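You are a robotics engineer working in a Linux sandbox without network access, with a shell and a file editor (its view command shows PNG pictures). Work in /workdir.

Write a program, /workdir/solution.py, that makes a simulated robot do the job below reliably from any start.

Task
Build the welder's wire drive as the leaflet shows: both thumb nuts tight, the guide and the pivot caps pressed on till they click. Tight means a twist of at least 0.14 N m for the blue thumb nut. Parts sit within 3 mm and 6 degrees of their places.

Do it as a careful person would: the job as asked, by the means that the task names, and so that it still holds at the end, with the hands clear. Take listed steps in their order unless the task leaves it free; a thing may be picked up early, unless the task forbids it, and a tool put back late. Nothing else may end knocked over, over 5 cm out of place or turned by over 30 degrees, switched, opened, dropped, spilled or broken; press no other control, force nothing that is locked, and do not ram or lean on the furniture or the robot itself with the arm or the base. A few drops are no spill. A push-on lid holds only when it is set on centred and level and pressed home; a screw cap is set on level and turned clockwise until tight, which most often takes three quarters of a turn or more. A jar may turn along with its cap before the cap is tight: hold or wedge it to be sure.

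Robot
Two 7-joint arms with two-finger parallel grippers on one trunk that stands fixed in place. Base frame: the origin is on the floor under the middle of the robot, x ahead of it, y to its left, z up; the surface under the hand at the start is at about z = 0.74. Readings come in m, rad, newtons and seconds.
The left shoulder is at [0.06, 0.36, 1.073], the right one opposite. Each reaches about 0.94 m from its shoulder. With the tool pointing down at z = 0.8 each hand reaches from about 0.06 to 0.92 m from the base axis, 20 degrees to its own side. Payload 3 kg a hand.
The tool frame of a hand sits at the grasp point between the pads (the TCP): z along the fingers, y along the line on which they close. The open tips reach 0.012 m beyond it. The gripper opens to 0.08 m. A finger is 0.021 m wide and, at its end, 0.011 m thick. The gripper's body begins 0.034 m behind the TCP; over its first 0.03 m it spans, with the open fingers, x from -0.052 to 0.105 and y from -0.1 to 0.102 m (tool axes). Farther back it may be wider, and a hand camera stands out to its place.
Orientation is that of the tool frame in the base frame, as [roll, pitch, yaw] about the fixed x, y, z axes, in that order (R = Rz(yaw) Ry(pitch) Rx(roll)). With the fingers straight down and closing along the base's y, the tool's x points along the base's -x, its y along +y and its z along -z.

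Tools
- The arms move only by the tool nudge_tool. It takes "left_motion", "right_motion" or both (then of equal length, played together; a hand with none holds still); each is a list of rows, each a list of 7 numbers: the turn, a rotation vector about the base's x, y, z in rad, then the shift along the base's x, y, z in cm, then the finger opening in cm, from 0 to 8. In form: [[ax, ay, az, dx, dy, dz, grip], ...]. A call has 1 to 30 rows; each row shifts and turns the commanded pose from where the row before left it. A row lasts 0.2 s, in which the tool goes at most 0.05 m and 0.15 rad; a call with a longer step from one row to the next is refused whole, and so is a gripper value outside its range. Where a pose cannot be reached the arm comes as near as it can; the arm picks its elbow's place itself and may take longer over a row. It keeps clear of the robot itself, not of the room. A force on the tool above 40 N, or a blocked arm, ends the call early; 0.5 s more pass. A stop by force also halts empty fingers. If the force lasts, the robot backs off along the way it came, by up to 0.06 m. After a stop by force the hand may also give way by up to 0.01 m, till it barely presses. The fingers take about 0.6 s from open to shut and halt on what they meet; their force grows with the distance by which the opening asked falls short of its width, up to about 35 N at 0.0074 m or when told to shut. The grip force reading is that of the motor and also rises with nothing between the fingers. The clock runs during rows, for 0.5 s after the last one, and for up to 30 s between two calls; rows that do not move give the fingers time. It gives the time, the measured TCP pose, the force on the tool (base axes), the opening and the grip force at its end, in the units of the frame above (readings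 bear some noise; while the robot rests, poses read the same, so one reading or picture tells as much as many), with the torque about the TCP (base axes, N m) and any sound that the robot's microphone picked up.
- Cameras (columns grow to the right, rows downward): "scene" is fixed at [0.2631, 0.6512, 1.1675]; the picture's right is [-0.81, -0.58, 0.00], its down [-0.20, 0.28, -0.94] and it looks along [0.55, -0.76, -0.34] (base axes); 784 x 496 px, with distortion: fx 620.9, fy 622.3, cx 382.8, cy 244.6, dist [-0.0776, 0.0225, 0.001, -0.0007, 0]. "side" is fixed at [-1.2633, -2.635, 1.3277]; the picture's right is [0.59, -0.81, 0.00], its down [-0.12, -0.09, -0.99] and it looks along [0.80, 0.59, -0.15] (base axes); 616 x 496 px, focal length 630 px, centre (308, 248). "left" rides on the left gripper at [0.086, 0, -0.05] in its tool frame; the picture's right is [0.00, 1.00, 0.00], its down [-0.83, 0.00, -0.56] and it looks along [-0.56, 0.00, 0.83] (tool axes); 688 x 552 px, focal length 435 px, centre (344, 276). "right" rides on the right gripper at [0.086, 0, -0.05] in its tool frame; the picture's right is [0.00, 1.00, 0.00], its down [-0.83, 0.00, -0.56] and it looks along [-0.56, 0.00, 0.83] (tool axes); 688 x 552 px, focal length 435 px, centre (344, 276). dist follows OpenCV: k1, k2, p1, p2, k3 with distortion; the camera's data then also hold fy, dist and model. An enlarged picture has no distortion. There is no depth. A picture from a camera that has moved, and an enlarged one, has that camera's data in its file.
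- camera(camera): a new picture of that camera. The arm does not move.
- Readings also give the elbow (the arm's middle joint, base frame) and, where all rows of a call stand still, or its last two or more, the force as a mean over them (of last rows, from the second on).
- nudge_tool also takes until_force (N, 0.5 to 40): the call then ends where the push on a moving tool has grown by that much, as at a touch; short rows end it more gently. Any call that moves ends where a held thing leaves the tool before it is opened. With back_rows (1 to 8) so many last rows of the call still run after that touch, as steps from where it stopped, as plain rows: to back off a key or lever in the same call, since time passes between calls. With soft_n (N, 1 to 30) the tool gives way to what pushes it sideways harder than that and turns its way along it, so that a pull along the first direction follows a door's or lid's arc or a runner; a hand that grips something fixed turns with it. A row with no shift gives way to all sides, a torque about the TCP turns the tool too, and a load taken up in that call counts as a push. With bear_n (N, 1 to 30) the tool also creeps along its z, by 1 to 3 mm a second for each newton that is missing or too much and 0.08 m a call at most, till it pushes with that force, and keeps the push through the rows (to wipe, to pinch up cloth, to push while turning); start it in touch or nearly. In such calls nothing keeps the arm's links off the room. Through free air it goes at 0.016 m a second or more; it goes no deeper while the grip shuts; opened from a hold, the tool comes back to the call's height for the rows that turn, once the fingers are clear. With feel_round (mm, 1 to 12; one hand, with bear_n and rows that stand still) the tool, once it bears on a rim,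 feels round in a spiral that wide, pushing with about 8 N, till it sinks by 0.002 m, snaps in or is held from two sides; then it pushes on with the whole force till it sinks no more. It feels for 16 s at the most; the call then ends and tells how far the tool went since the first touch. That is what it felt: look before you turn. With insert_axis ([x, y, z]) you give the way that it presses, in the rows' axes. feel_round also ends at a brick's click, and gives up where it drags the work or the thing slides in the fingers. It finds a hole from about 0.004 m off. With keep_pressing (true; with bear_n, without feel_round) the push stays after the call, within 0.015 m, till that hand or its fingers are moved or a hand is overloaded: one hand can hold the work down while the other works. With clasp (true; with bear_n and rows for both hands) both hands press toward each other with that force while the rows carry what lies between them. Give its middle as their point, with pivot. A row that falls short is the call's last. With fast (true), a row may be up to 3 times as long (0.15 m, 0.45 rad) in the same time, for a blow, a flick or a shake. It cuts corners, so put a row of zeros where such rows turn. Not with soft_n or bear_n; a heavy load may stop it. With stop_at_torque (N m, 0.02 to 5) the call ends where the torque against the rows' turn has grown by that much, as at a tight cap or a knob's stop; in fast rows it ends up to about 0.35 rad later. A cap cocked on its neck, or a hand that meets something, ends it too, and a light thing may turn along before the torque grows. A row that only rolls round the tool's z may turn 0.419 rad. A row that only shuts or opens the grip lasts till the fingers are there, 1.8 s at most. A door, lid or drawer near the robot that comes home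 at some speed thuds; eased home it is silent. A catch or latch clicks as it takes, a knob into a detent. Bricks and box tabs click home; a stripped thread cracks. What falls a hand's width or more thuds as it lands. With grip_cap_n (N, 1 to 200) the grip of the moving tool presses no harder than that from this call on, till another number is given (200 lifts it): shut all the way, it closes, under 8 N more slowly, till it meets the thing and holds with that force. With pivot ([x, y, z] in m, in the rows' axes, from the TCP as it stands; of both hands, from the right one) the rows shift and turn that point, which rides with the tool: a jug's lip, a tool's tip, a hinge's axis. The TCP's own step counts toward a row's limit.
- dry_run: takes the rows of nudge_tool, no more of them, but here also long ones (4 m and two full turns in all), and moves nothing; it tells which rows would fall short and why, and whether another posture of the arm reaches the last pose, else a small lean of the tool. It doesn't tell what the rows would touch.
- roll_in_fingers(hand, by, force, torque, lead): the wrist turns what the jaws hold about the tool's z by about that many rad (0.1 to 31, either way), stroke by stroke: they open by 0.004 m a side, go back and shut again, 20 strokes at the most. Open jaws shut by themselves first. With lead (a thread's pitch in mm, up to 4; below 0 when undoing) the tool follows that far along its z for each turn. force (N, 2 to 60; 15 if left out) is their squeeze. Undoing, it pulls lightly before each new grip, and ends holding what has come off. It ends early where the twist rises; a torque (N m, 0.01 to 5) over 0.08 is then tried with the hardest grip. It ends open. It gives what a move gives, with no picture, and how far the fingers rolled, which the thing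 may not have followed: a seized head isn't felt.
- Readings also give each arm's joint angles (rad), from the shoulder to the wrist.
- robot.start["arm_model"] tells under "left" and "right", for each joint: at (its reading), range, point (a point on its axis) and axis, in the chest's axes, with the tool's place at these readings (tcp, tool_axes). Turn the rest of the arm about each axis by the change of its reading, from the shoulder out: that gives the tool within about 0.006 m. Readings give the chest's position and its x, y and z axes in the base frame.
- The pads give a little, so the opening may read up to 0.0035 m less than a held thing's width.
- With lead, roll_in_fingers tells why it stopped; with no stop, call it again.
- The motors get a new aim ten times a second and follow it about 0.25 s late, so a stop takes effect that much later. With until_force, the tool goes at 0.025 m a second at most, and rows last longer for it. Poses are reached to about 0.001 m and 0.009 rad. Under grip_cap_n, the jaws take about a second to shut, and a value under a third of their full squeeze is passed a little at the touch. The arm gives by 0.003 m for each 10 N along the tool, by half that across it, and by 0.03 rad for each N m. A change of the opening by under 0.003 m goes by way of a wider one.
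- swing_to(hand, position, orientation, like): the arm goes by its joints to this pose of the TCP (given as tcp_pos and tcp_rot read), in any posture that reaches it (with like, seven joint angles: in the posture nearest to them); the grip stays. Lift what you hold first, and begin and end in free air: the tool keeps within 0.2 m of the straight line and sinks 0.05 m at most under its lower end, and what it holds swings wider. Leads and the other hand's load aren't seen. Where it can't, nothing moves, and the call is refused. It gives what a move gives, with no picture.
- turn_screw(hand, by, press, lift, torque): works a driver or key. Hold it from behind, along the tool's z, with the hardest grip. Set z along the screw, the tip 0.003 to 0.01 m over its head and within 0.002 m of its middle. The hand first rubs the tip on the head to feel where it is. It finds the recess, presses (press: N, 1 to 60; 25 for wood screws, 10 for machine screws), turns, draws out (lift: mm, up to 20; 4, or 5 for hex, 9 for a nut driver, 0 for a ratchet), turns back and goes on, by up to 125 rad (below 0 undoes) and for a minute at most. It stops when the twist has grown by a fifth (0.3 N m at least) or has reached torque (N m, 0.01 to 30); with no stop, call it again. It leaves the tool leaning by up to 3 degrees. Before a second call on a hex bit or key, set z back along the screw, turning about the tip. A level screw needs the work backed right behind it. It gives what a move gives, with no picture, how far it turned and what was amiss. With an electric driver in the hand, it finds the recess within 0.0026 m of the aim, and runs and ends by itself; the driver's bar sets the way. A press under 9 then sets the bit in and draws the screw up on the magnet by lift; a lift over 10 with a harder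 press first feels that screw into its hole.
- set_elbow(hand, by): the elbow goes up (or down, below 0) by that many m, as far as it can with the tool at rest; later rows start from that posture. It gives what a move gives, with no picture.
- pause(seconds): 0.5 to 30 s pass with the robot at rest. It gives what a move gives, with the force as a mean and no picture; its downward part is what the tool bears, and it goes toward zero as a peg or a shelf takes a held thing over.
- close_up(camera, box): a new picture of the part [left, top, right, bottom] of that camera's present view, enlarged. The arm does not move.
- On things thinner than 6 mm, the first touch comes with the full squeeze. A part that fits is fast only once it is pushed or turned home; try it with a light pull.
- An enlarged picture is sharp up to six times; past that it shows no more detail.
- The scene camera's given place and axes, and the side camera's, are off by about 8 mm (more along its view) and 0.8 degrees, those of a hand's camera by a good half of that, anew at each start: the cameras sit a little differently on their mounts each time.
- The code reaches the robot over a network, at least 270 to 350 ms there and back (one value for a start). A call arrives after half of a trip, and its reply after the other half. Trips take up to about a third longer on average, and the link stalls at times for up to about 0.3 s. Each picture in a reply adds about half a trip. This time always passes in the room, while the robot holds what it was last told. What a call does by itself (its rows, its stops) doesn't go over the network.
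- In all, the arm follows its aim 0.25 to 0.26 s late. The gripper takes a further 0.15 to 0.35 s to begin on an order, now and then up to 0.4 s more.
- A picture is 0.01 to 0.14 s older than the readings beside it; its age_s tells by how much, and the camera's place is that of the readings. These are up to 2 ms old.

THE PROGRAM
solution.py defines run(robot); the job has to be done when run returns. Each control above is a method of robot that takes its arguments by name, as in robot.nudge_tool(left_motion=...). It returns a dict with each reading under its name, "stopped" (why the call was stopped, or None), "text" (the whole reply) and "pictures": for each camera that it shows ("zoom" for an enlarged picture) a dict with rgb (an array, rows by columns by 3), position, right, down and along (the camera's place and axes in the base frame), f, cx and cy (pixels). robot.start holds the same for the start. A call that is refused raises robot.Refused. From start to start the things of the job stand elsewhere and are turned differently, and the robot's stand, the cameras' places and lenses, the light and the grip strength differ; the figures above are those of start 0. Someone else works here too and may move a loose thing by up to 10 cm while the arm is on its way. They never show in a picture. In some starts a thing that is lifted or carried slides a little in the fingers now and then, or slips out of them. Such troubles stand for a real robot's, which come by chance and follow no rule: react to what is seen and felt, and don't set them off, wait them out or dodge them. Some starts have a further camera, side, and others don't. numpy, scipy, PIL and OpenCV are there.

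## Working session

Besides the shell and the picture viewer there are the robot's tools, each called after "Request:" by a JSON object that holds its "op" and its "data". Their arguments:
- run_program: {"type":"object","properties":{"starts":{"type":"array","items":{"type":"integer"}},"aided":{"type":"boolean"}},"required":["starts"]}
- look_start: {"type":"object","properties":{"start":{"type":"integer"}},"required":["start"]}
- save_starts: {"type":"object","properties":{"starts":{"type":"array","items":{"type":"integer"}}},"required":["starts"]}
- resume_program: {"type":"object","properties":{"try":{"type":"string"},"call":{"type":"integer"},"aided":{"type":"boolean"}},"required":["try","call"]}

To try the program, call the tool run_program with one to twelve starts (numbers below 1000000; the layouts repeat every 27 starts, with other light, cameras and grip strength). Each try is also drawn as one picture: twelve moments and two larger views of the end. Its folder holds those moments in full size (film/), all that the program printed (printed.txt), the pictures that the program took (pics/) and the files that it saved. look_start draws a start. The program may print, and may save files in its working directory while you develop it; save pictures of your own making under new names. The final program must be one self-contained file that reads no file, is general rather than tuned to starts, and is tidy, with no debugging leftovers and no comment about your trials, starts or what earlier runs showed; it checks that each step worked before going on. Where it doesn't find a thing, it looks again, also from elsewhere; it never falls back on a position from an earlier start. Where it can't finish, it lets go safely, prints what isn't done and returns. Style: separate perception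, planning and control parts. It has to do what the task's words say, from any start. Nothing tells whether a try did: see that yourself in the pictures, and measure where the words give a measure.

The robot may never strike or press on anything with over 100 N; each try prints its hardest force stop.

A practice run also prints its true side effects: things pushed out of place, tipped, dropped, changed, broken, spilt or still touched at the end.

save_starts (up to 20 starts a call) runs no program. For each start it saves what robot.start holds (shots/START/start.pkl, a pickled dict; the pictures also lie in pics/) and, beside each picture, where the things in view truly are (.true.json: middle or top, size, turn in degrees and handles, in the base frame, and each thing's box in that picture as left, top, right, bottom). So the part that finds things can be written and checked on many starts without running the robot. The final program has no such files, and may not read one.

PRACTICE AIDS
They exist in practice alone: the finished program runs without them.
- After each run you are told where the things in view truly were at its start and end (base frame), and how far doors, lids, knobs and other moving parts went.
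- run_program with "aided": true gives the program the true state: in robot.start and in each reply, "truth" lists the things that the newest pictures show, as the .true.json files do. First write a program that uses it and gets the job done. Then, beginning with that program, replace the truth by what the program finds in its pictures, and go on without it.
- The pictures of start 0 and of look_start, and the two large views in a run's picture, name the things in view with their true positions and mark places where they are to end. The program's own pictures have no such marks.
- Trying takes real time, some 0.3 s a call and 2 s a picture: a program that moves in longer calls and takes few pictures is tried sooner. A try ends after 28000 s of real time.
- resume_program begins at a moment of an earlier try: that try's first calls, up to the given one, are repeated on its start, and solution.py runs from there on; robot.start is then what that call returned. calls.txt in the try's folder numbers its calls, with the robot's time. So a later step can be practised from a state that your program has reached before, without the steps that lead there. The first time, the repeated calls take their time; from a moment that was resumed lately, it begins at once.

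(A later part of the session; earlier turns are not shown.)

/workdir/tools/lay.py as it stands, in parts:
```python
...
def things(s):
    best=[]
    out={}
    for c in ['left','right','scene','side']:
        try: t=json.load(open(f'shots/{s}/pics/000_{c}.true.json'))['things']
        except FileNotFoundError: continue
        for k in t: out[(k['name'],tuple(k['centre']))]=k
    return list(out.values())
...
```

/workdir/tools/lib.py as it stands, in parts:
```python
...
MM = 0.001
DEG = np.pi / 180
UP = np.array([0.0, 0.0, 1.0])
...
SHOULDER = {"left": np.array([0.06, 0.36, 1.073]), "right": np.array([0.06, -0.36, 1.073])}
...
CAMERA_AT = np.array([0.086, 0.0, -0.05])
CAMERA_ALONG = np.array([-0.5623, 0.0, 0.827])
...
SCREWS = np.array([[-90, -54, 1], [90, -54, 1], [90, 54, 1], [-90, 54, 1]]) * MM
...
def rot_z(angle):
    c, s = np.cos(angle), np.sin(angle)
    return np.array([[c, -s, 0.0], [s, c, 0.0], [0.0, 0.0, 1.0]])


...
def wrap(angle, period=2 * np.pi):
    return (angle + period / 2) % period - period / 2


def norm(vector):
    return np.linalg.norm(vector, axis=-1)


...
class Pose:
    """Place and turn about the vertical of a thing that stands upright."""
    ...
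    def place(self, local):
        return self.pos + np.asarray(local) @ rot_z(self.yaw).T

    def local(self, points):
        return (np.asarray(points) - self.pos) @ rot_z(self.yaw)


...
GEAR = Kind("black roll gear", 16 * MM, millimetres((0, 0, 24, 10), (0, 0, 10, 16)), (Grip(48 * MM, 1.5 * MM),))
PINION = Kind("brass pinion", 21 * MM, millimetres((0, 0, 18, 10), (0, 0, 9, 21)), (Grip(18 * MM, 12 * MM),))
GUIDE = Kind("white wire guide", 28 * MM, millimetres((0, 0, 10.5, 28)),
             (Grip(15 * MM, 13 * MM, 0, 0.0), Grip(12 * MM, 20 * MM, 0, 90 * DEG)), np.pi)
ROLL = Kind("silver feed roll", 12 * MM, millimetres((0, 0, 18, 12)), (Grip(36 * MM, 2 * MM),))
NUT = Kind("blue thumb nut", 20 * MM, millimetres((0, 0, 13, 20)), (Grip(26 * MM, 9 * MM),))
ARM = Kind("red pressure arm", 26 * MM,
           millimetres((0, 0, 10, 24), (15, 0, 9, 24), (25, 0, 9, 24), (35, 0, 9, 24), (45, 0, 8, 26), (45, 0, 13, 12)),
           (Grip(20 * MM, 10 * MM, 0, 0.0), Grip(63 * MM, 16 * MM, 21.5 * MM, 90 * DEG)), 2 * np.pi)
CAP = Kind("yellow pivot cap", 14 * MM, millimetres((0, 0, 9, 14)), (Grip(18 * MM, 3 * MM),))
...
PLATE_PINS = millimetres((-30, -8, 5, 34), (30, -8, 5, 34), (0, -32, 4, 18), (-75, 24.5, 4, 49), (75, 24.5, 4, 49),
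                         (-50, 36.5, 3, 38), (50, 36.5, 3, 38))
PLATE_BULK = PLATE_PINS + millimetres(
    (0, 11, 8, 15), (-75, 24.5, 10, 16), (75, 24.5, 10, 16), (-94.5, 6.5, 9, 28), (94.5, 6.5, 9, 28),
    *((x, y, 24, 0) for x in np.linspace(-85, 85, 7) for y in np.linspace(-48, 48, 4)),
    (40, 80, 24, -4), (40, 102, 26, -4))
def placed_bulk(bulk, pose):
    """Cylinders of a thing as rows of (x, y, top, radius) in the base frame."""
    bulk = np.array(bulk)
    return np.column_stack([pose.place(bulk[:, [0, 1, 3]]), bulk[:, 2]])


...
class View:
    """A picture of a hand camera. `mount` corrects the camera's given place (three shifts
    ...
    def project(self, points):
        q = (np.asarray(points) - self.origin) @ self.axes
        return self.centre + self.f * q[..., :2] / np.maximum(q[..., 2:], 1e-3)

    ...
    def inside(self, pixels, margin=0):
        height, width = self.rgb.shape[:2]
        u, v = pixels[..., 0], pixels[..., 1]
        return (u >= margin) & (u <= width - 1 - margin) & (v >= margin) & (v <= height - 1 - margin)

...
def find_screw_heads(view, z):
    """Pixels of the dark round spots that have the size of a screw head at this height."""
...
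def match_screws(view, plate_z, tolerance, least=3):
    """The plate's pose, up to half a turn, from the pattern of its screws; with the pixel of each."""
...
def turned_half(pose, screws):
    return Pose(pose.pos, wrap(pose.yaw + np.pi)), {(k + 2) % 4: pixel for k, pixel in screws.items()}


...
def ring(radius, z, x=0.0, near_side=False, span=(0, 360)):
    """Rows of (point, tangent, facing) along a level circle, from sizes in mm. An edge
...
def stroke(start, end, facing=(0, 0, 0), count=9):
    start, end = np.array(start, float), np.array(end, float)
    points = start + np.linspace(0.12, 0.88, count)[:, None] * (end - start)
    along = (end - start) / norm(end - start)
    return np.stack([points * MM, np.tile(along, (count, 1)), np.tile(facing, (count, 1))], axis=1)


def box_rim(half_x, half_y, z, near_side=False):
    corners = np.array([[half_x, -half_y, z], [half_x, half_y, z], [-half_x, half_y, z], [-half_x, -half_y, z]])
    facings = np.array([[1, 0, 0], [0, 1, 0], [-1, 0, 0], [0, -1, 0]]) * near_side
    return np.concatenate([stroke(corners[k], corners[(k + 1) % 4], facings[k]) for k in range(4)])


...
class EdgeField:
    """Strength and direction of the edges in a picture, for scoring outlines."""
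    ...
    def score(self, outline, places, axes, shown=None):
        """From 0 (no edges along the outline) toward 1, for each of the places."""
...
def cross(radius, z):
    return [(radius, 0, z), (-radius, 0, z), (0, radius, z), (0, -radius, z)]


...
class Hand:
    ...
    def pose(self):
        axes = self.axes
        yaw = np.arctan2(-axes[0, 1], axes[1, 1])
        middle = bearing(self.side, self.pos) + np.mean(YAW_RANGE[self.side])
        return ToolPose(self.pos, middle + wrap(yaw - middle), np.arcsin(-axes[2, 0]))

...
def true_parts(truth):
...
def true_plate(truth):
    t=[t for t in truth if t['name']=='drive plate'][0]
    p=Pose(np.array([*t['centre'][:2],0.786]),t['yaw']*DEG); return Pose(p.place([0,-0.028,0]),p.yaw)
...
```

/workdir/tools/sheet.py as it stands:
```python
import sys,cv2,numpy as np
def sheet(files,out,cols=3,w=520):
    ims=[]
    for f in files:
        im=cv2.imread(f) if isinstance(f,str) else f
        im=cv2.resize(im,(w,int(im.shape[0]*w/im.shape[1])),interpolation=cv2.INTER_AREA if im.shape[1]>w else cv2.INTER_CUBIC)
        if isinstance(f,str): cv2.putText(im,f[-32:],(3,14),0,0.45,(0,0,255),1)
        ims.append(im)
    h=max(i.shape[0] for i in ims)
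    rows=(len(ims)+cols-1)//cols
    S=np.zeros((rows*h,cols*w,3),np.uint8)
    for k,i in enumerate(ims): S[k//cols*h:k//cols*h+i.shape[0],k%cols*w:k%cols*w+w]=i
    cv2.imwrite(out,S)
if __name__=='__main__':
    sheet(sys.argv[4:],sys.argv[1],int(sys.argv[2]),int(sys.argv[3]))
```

Request:
{"op": "run_program", "data": {"starts": [9], "aided": true}}

```text
start 9: the program ran to its end; ended at 51 s after 42 calls; force stops 0; side effects: none; picture: runs/011_start9/film.png
truly, at the start (base frame, m): drive plate middle [0.654, 0.286, 0.787], turned -78.0 degrees; brass pinion middle [0.608, 0.005, 0.77], turned -53.0 degrees; black roll gear middle [0.6, 0.092, 0.768], turned -102.0 degrees; silver feed roll middle [0.624, -0.095, 0.766], turned -87.0 degrees; red pressure arm middle [0.797, 0.081, 0.773], turned -87.0 degrees; black roll gear middle [0.699, 0.084, 0.768], turned -87.0 degrees; silver feed roll middle [0.684, -0.101, 0.766], turned 10.0 degrees; red pressure arm middle [0.799, -0.067, 0.773], turned 96.0 degrees; blue thumb nut middle [0.694, 0.024, 0.77], turned 10.0 degrees; yellow pivot cap middle [0.724, -0.036, 0.767], turned -170.0 degrees; blue thumb nut middle [0.782, 0.005, 0.77], turned -38.0 degrees; yellow pivot cap middle [0.757, -0.098, 0.767], turned -87.0 degrees; white wire guide middle [0.735, 0.035, 0.774], turned -63.0 degrees; drive parts board middle [0.709, -0.001, 0.75], turned -87.0 degrees
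truly, at the end (base frame, m): drive plate middle [0.654, 0.286, 0.787], turned -78.0 degrees; brass pinion middle [0.608, 0.005, 0.77], turned -53.0 degrees; black roll gear middle [0.6, 0.092, 0.768], turned -102.0 degrees; silver feed roll middle [0.624, -0.095, 0.766], turned -87.0 degrees; red pressure arm middle [0.797, 0.081, 0.773], turned -87.0 degrees; black roll gear middle [0.699, 0.084, 0.768], turned -87.0 degrees; silver feed roll middle [0.684, -0.101, 0.766], turned 10.0 degrees; red pressure arm middle [0.799, -0.067, 0.773], turned 96.0 degrees; blue thumb nut middle [0.694, 0.024, 0.77], turned 10.0 degrees; yellow pivot cap middle [0.724, -0.036, 0.767], turned -170.0 degrees; blue thumb nut middle [0.782, 0.005, 0.77], turned -38.0 degrees; yellow pivot cap middle [0.757, -0.098, 0.767], turned -87.0 degrees; white wire guide middle [0.735, 0.035, 0.774], turned -63.0 degrees; drive parts board middle [0.709, -0.001, 0.75], turned -87.0 degrees
start [-2.02  0.01  0.56] [ 0.17  0.44 -2.31] [-0.1 -0.1  0. ] [ 0.59 -0.   -1.59]
(0, 0, -3) 3 0 reply [-1.   0.5  0.3] cam [-3.03  0.62  0.76] pause [-1.1  0.5  0.3] cam [-3.02  0.62  0.86] | rot [1. 0. 0.] [ 0.  1. -2.] [1. 0. 0.]
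(0, 0, -1) 2 4 reply [-0.5  0.   0.7] cam [-2.3  -0.09  0.98] pause [-0.5  0.   0.7] cam [-2.3  -0.09  0.98] | rot [ 1. -0. -2.] [ 0.  0. -2.] [ 1. -0. -2.]
(2, 0, 0) 2 4 reply [0.6 0.4 0.1] cam [-1.1   0.33  0.58] pause [0.6 0.4 0.1] cam [-1.1   0.33  0.58] | rot [1. 0. 0.] [ 1.  0. -2.] [1. 0. 0.]
(0, -2, 0) 2 0 reply [-0.1 -0.3  0. ] cam [-1.74 -0.68  0.33] pause [-0.2 -0.4  0. ] cam [-1.73 -0.49  0.46] | rot [2. 0. 0.] [ 1.  1. -3.] [ 1. -0. -2.]
(0, 0, -0.1) 2 4 reply [ 0.1 -0.4  0.6] cam [-1.2  -0.61  0.98] pause [ 0.1 -0.4  0.6] cam [-1.2  -0.61  0.98] | rot [1. 0. 0.] [ 0.  0. -3.] [1. 0. 0.]
(0, 0, -0.1) 2 4 reply [ 0.3 -0.5  0.5] cam [-1.31 -0.37  0.87] pause [ 0.3 -0.5  0.5] cam [-1.31 -0.37  0.87] | rot [1. 0. 0.] [ 0.  0. -2.] [1. 0. 0.]
(0, 0, 0) 2 0 reply [ 0.3 -0.5  0.5] cam [-1.31 -0.37  0.87] pause [ 0.3 -0.5  0.5] cam [-1.31 -0.37  0.87] | rot [1. 0. 0.] [ 0.  0. -2.] [1. 0. 0.]
(0, 0, 0.5) 10 2 reply [-0.5 -0.4  0.1] cam [-1.92 -0.31  0.66] pause [-0.5 -0.4  0.1] cam [-2.02 -0.31  0.66] | rot [1. 0. 0.] [ 0.  0. -3.] [1. 0. 0.]
(0, 0, -0.5) 10 2 reply [-0.4  0.2 -0.2] cam [-2.1   0.24  0.48] pause [-0.4  0.2 -0.1] cam [-2.1   0.24  0.48] | rot [1. 0. 0.] [ 0.  0. -2.] [1. 0. 0.]
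(0.02, 0, 0) 1 2 reply [-0.6  0.2 -0.1] cam [-2.3   0.24  0.48] pause [-0.6  0.2 -0.1] cam [-2.3   0.24  0.48] | rot [1. 0. 0.] [ 0.  0. -2.] [1. 0. 0.]
```

```bash
cd /workdir; cat > /tmp/t2.py <<'E'
import sys,time,json; sys.path.insert(0,'tools')
from lib import *
CA=np.column_stack([[0,1,0],np.cross(CAMERA_ALONG,[0,1,0]),CAMERA_ALONG])
for f,idx in (('runs/008_start9',list(range(12))+[21,26,31]),('runs/010_start27',range(11)),('runs/010_start32',range(11))):
    L=pickle.load(open(f+'/log.pkl','rb')); print(f)
    for i in idx:
        e=L[i]; p=e['pic']; A=np.column_stack([p['right'],p['down'],p['along']])@CA.T
        d=(np.array(p['position'])-e['R']@CAMERA_AT-e['p'])*1000
        yaw=np.arctan2(-e['R'][0,1],e['R'][1,1])/DEG
        print(i,e['hand'][0],e['p'],round(yaw),'base',d,'tool',e['R'].T@d,'rot tool',Rotation.from_matrix(e['R'].T@A).as_rotvec()*1000)
E
python3 /tmp/t2.py; cat start0/pics/000_left.json; python3 -c "
import pickle;S=pickle.load(open('/workdir/shots/9/start.pkl','rb'));print([float(x) for x in S['pictures']['left']['position']],[float(x) for x in S['pictures']['left']['along']])"
```

```text
runs/008_start9
0 l [0.58 0.29 0.93] -8 base [-1.89  0.27  0.57] tool [ 1.91  0.   -0.58] rot tool [-0.19  0.14  1.55]
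1 l [0.6  0.24 0.93] 62 base [-1.38  0.14  0.44] tool [ 0.53  1.28 -0.44] rot tool [-0.28  0.83  1.61]
2 l [0.61 0.33 0.93] -68 base [-1.51  0.11  0.6 ] tool [ 0.67 -1.35 -0.6 ] rot tool [-0.4   1.36  2.33]
3 l [0.64 0.3  0.94] -128 base [-1.57  0.35  0.69] tool [-0.56 -1.45 -0.8 ] rot tool [ 0.66 -0.09  1.42]
4 l [0.58 0.29 0.94] 172 base [-1.45  0.19  0.72] tool [-0.81  0.02 -1.41] rot tool [-1.39 -0.57  1.09]
5 l [0.66 0.27 0.94] 172 base [-1.44 -0.01  0.55] tool [-1.36  0.21 -0.68] rot tool [ 0.68 -0.07  2.91]
6 l [0.6  0.09 0.8 ] 10 base [-1.62  0.33  0.7 ] tool [ 1.54  0.61 -0.7 ] rot tool [-0.79  0.56  2.46]
7 l [0.61 0.31 0.92] 90 base [-1.51 -0.25  0.23] tool [ 0.25  1.51 -0.23] rot tool [ 0.57 -0.24  2.19]
8 l [0.61 0.31 0.92] 90 base [-1.51 -0.15  0.03] tool [ 0.15  1.51 -0.03] rot tool [ 0.4  -0.24  2.25]
9 l [0.61 0.31 0.84] 90 base [-1.6  -0.2   0.63] tool [ 0.2   1.6  -0.63] rot tool [-0.03 -1.42  1.8 ]
10 l [0.61 0.31 0.87] 90 base [-1.46 -0.1   0.7 ] tool [ 0.1   1.47 -0.69] rot tool [-0.59 -0.32  1.45]
11 l [0.7  0.08 0.8 ] -40 base [-1.51  0.31  0.5 ] tool [ 1.36 -0.74 -0.5 ] rot tool [0.29 0.58 1.52]
21 l [0.73 0.03 0.82] -63 base [-1.29  0.32  0.93] tool [ 0.88 -1.   -0.93] rot tool [0.97 0.15 1.13]
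26 l [ 0.62 -0.1   0.8 ] 0 base [-1.4   0.31  0.7 ] tool [ 1.4   0.31 -0.7 ] rot tool [-0.44 -0.33  1.16]
31 l [ 0.68 -0.1   0.8 ] 0 base [-1.65  0.33  0.59] tool [ 1.65  0.33 -0.59] rot tool [-0.36 -1.44  2.36]
runs/010_start27
0 l [0.72 0.18 0.93] -15 base [-1.25 -0.96  0.66] tool [ 0.95 -1.25 -0.65] rot tool [ 1.13 -1.49  2.05]
1 l [0.74 0.12 0.93] 55 base [-1.46 -0.99  0.83] tool [ 1.66  0.62 -0.82] rot tool [ 1.61 -0.6   2.08]
2 l [0.75 0.21 0.93] -75 base [-1.63 -0.67  0.46] tool [-0.24 -1.74 -0.46] rot tool [-1.9  -1.89  2.16]
3 l [0.78 0.18 0.94] -136 base [-1.31 -0.68  0.85] tool [-1.25 -0.44 -1.07] rot tool [-2.03  0.88  1.81]
4 l [0.73 0.18 0.94] 165 base [-1.58 -0.87  0.52] tool [-0.78  1.26 -1.15] rot tool [-1.53  0.9   1.33]
5 l [0.8  0.15 0.94] 164 base [-1.11 -1.06  0.82] tool [-0.72  1.31 -0.89] rot tool [-0.   1.8  2.5]
6 r [ 0.71 -0.15  0.98] 17 base [ 1.08 -0.63  0.74] tool [-0.85 -0.92 -0.74] rot tool [-0.53 -1.02  2.11]
7 r [ 0.77 -0.08  1.  ] -52 base [ 1.29 -0.32  0.7 ] tool [-0.91  0.82 -0.87] rot tool [-0.12 -1.6   2.02]
8 r [ 0.78 -0.1   1.  ] -16 base [ 1.08 -0.44  0.59] tool [-1.04 -0.12 -0.78] rot tool [ 0.47 -1.27  1.02]
9 r [ 0.78 -0.1   1.  ] -12 base [ 1.   -0.13  0.54] tool [-0.9   0.09 -0.71] rot tool [-0.09 -2.11  2.59]
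10 r [ 0.78 -0.1   1.  ] -12 base [ 1.   -0.13  0.54] tool [-0.9   0.09 -0.71] rot tool [-0.09 -2.11  2.59]
runs/010_start32
0 l [0.63 0.25 0.93] -11 base [1.03 0.3  0.64] tool [-0.95  0.48 -0.65] rot tool [ 1.26 -1.88  0.51]
1 l [0.66 0.2  0.93] 59 base [0.92 0.24 0.33] tool [-0.68 -0.66 -0.33] rot tool [ 3.07 -0.86  0.9 ]
2 l [0.67 0.29 0.93] -71 base [1.16 0.34 0.57] tool [-0.06  1.2  -0.57] rot tool [-1.26 -0.57  1.  ]
3 l [0.69 0.26 0.94] -131 base [1.28 0.13 0.91] tool [ 1.08  0.88 -0.74] rot tool [-1.39 -0.   -0.23]
4 l [0.64 0.25 0.94] 169 base [ 1.45 -0.07  0.42] tool [ 1.43 -0.2   0.45] rot tool [-0.27  1.27  0.23]
5 l [0.72 0.24 0.94] 169 base [1.45 0.21 0.46] tool [ 1.42 -0.48 -0.34] rot tool [-1.52  2.81  1.04]
6 r [ 0.65 -0.12  0.98] 23 base [ 0.62  1.43 -1.7 ] tool [-1.12  1.07  1.7 ] rot tool [ 2.08 -2.42  1.18]
7 r [ 0.7  -0.03  1.  ] -47 base [ 0.16 -0.19 -2.06] tool [-0.6  -0.    1.98] rot tool [-0.29 -1.67 -0.09]
8 r [ 0.76 -0.13  1.  ] 113 base [-1.1   1.58 -2.29] tool [-2.26  0.42  1.91] rot tool [0.2  1.36 0.98]
9 r [ 0.72 -0.09  1.  ] -157 base [-0.91  0.67 -2.32] tool [-1.66 -0.98  1.72] rot tool [-0.38  0.93 -1.14]
10 r [ 0.72 -0.09  1.  ] -157 base [-0.91  0.67 -2.32] tool [-1.66 -0.98  1.72] rot tool [-0.39  0.93 -1.12]
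{"position": [0.552, 0.2834, 1.08], "right": [0.0012, 1.0, 0.0001], "down": [0.827, -0.001, 0.5623], "along": [0.5623, -0.0006, -0.827], "f": 434.6, "cx": 344.0, "cy": 276.0, "age_s": 0.017}[0.3828, 0.2127, 1.0651] [0.562, -0.001, -0.8272]
```

```bash
cd /workdir; cat runs/010_start27/printed.txt; sed -n 14,34p runs/010_start27/calls.txt | cut -c1-260
```

```text
mount [4.38 0.32 4.16] [-0.02  0.13  0.74] plate [765.79 162.69 786.21] 14.706838098169218 rms 0.23948820019719158 [4, 4, 4, 4, 4, 4]
0 0.11367553362004978
-70 0.020441927156083395
90 0.013635163699580843
180 0.13879532154143914
14 32.0 s nudge_tool
15 32.3 s camera
16 36.1 s nudge_tool
17 36.5 s camera
18 38.7 s nudge_tool
19 39.0 s camera
20 40.5 s nudge_tool
21 41.9 s nudge_tool
22 42.3 s camera
23 42.9 s close_up
24 43.4 s close_up
25 43.9 s close_up
26 44.5 s close_up
27 45.0 s close_up
28 45.5 s close_up
29 46.0 s close_up
30 47.5 s pause
```

```bash
cd /workdir; cat > /tmp/t.py <<'E'
import sys,time,json; sys.path.insert(0,'tools')
from lib import *
from lay import things
from sheet import sheet
ims=[]
for s in range(27):
    th=things(s); P=true_parts(th); pl=true_plate(th); tb=[t for t in th if 'board' in t['name']][0]
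    b=Pose(np.array([*tb['centre'][:2],0.76]),tb['yaw']*DEG)
    bc=b.place(np.array([[1,1,0],[1,-1,0],[-1,-1,0],[-1,1,0]])*0.125); pc=pl.place(np.array([[102,66,0],[102,-66,0],[-102,-66,0],[-102,66,0]])*MM)
    im=np.full((330,400,3),255,np.uint8); px=lambda p:(int(200-p[1]*400),int(330-(p[0]-0.45)*400*1.0)) 
    S=480; px=lambda p:(int(200-(p[1]-0.04)*S),int(330-(p[0]-0.45)*S))
    cv2.fillPoly(im,[np.array([px(p) for p in bc])],(150,200,220)); cv2.fillPoly(im,[np.array([px(p) for p in pc])],(180,180,180))
    for c in placed_bulk(PLATE_BULK[-2:]+PLATE_PINS,pl): cv2.circle(im,px(c),int(c[3]*S),(90,90,90),-1)
    for p in P:
        for c in p.bulk: cv2.circle(im,px(c),int(c[3]*S),{GEAR:(0,0,0),ARM:(0,0,255),NUT:(255,0,0),CAP:(0,200,255),PINION:(0,120,160),ROLL:(140,140,140),GUIDE:(255,255,255)}[p.kind],-1)
    for h,col in(('left',(0,160,0)),('right',(200,0,200))): cv2.circle(im,px(SHOULDER[h]),int(0.795*S),col,1)
    for t in th:
        if 'leaflet' in t['name']:
            q=Pose(np.array(t['centre']),t['yaw']*DEG); z=np.array(t['size'])/2
            cv2.polylines(im,[np.array([px(p) for p in q.place(np.array([[1,1,0],[1,-1,0],[-1,-1,0],[-1,1,0]])*z)])],True,(255,120,0),1)
            if s<2: print(t)
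    cv2.line(im,px([0.54,1]),px([0.54,-1]),(0,0,0),1); cv2.putText(im,str(s),(3,20),0,0.7,(0,0,255),2)
    ims.append(im)
sheet(ims,'v/a.png',6,320)
E
python3 /tmp/t.py
```

```text
(no output)
```

View /workdir/v/a.png

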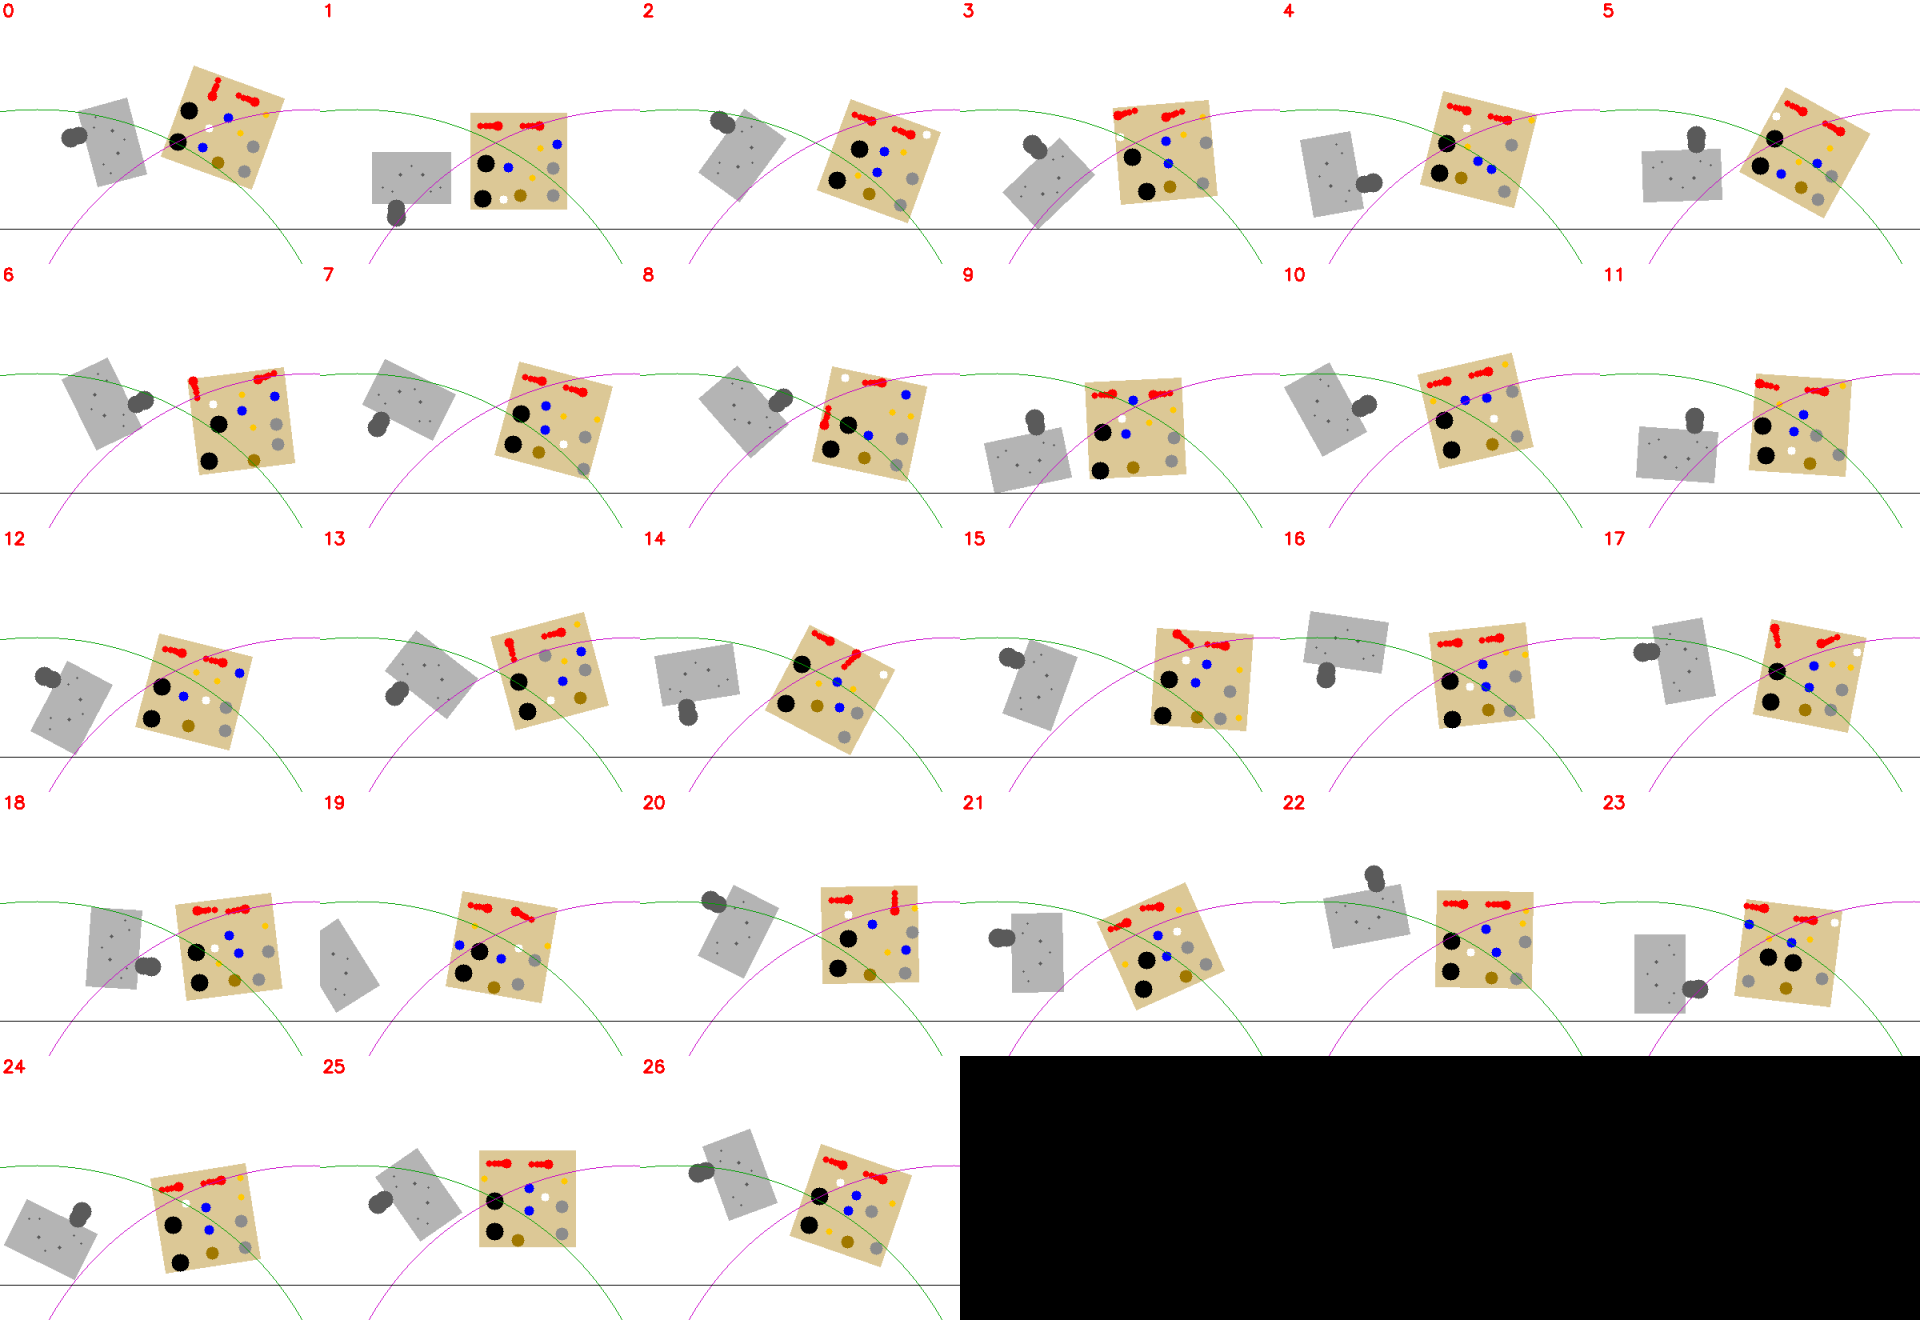

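```bash
cd /workdir; cat > /tmp/t.py <<'E'
import sys,time,json; sys.path.insert(0,'tools')
from lib import *
from lay import things
def plate_score(edges,pose):
    eye=pose.local(edges.view.origin)
    pieces=[ring(9.8,16,x)+np.array([[0,0.0245,0],[0,0,0],[0,0,0]]) for x in(-75,75)]
    for x,y,r,top in np.array(PLATE_PINS)/MM:
        side=np.cross(UP,eye/MM-[x,y,0]); side*=r/norm(side)
        pieces+=[stroke([x,y,0.4*top]+s*side,[x,y,0.9*top]+s*side,count=5) for s in(-1,1)]
    return edges.score(np.concatenate(pieces),pose.pos,rot_z(pose.yaw)), edges.score(box_rim(102,66,0),pose.pos,rot_z(pose.yaw))
for s in list(range(27))+[43,54,70]:
    S=pickle.load(open(f'shots/{s}/start.pkl','rb')); pl=true_plate(things(s)); v=View(S['pictures']['left'])
    m=match_screws(v,0.786,7*MM); n=len(find_screw_heads(v,0.787)); vis=v.inside(v.project(pl.place(SCREWS))).sum()
    if not m: print(s,'none',n,vis); continue
    E=EdgeField(v,1.2); 
    if abs(wrap(m[0].yaw-pl.yaw))>1.57: m=turned_half(*m)
    print(s,n,vis,len(m[1]),((m[0].pos-pl.pos)*1000)[:2].round(),np.round(plate_score(E,m[0]),2),np.round(plate_score(E,turned_half(*m)[0])[0],2),end=' | ' if s%2 else '\n')
for s in (27,32,33,35,41,46):
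    L=pickle.load(open(f'runs/010_start{s}/log.pkl','rb')); pl=true_plate(L[0]['truth']); o=[]
    for e in L[:6]:
        v=View(e['pic']); m=match_screws(v,0.786,7*MM)
        if not m: o.append('none'); continue
        E=EdgeField(v,1.5)
        if abs(wrap(m[0].yaw-pl.yaw))>1.57: m=turned_half(*m)
        o.append(f"{len(m[1])} {np.round(plate_score(E,m[0]),2)} {plate_score(E,turned_half(*m)[0])[0]:.2f}")
    print(s,*o,sep=' | ')
E
python3 /tmp/t.py
```

```text
0 6 4 4 [-2.  3.] [0.4  0.27] 0.04
1 7 4 4 [ 4. -7.] [0.39 0.47] 0.01 | 2 6 4 4 [ 6. -2.] [0.37 0.13] 0.01
3 7 4 4 [-3.  2.] [0.49 0.26] 0.02 | 4 9 4 4 [-1.  7.] [0.48 0.39] 0.02
5 5 4 3 [2. 5.] [0.37 0.21] -0.01 | 6 5 4 4 [-8.  1.] [0.45 0.4 ] -0.0
7 7 4 4 [-5. -1.] [0.32 0.32] 0.04 | 8 9 4 4 [-12.  -1.] [0.28 0.07] -0.03
9 none 6 4
10 4 4 3 [-7.  1.] [0.32 0.21] -0.03
11 10 4 3 [-2. -3.] [0.42 0.35] -0.04 | 12 7 4 4 [0. 6.] [0.46 0.25] 0.02
13 8 4 4 [5. 2.] [0.43 0.38] -0.03 | 14 6 4 3 [-11.  -2.] [0.25 0.21] 0.04
15 3 4 3 [ -2. -10.] [0.5  0.31] 0.03 | 16 7 4 4 [-6.  6.] [0.43 0.51] -0.05
17 5 4 3 [ 8. -1.] [0.46 0.43] -0.02 | 18 6 4 4 [-2. -9.] [0.46 0.34] -0.03
19 5 4 4 [5. 6.] [0.44 0.37] -0.01 | 20 5 4 4 [-6. -3.] [0.36 0.19] 0.06
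21 7 4 4 [-1. -5.] [0.48 0.27] -0.01 | 22 6 4 3 [ -63. -265.] [-0.05  0.01] -0.09
23 7 4 4 [-4. -1.] [0.44 0.25] 0.01 | 24 8 4 4 [-12.   5.] [0.45 0.28] -0.01
25 5 4 3 [-4.  3.] [0.44 0.48] -0.03 | 26 5 4 4 [-11.  -3.] [0.35 0.42] 0.01
43 7 4 4 [-3. -6.] [0.44 0.4 ] -0.02 | 54 6 4 4 [-2. -2.] [0.46 0.34] 0.05
70 4 4 3 [ 3. -1.] [0.52 0.39] 0.06
27 | 4 [0.5  0.53] 0.04 | 4 [0.33 0.3 ] 0.03 | 4 [0.44 0.47] -0.03 | 4 [0.48 0.39] 0.00 | 4 [0.49 0.31] -0.01 | 4 [0.42 0.35] -0.01
32 | none | 3 [0.44 0.17] -0.02 | 3 [0.47 0.05] -0.02 | 4 [0.48 0.1 ] 0.00 | 4 [0.44 0.26] -0.03 | 4 [0.42 0.16] -0.02
33 | 4 [0.44 0.1 ] 0.01 | 4 [0.42 0.06] 0.01 | none | 4 [0.55 0.09] 0.02 | 4 [0.46 0.2 ] -0.01 | 4 [0.45 0.14] 0.00
35 | 4 [0.42 0.12] -0.02 | 4 [0.37 0.13] 0.01 | 3 [0.54 0.18] 0.04 | 4 [0.53 0.11] 0.01 | 4 [0.44 0.15] -0.01 | 4 [0.4 0.2] 0.02
41 | 4 [0.35 0.51] -0.06 | 4 [0.4  0.42] 0.05 | 4 [0.5  0.36] 0.03 | 4 [0.48 0.39] -0.00 | 4 [0.42 0.13] -0.03 | none
46 | 4 [0.46 0.41] 0.01 | 4 [0.39 0.28] 0.02 | 4 [0.45 0.41] -0.04 | 4 [0.47 0.14] -0.00 | 4 [0.38 0.11] -0.02 | 4 [0.5 0.2] 0.01
```

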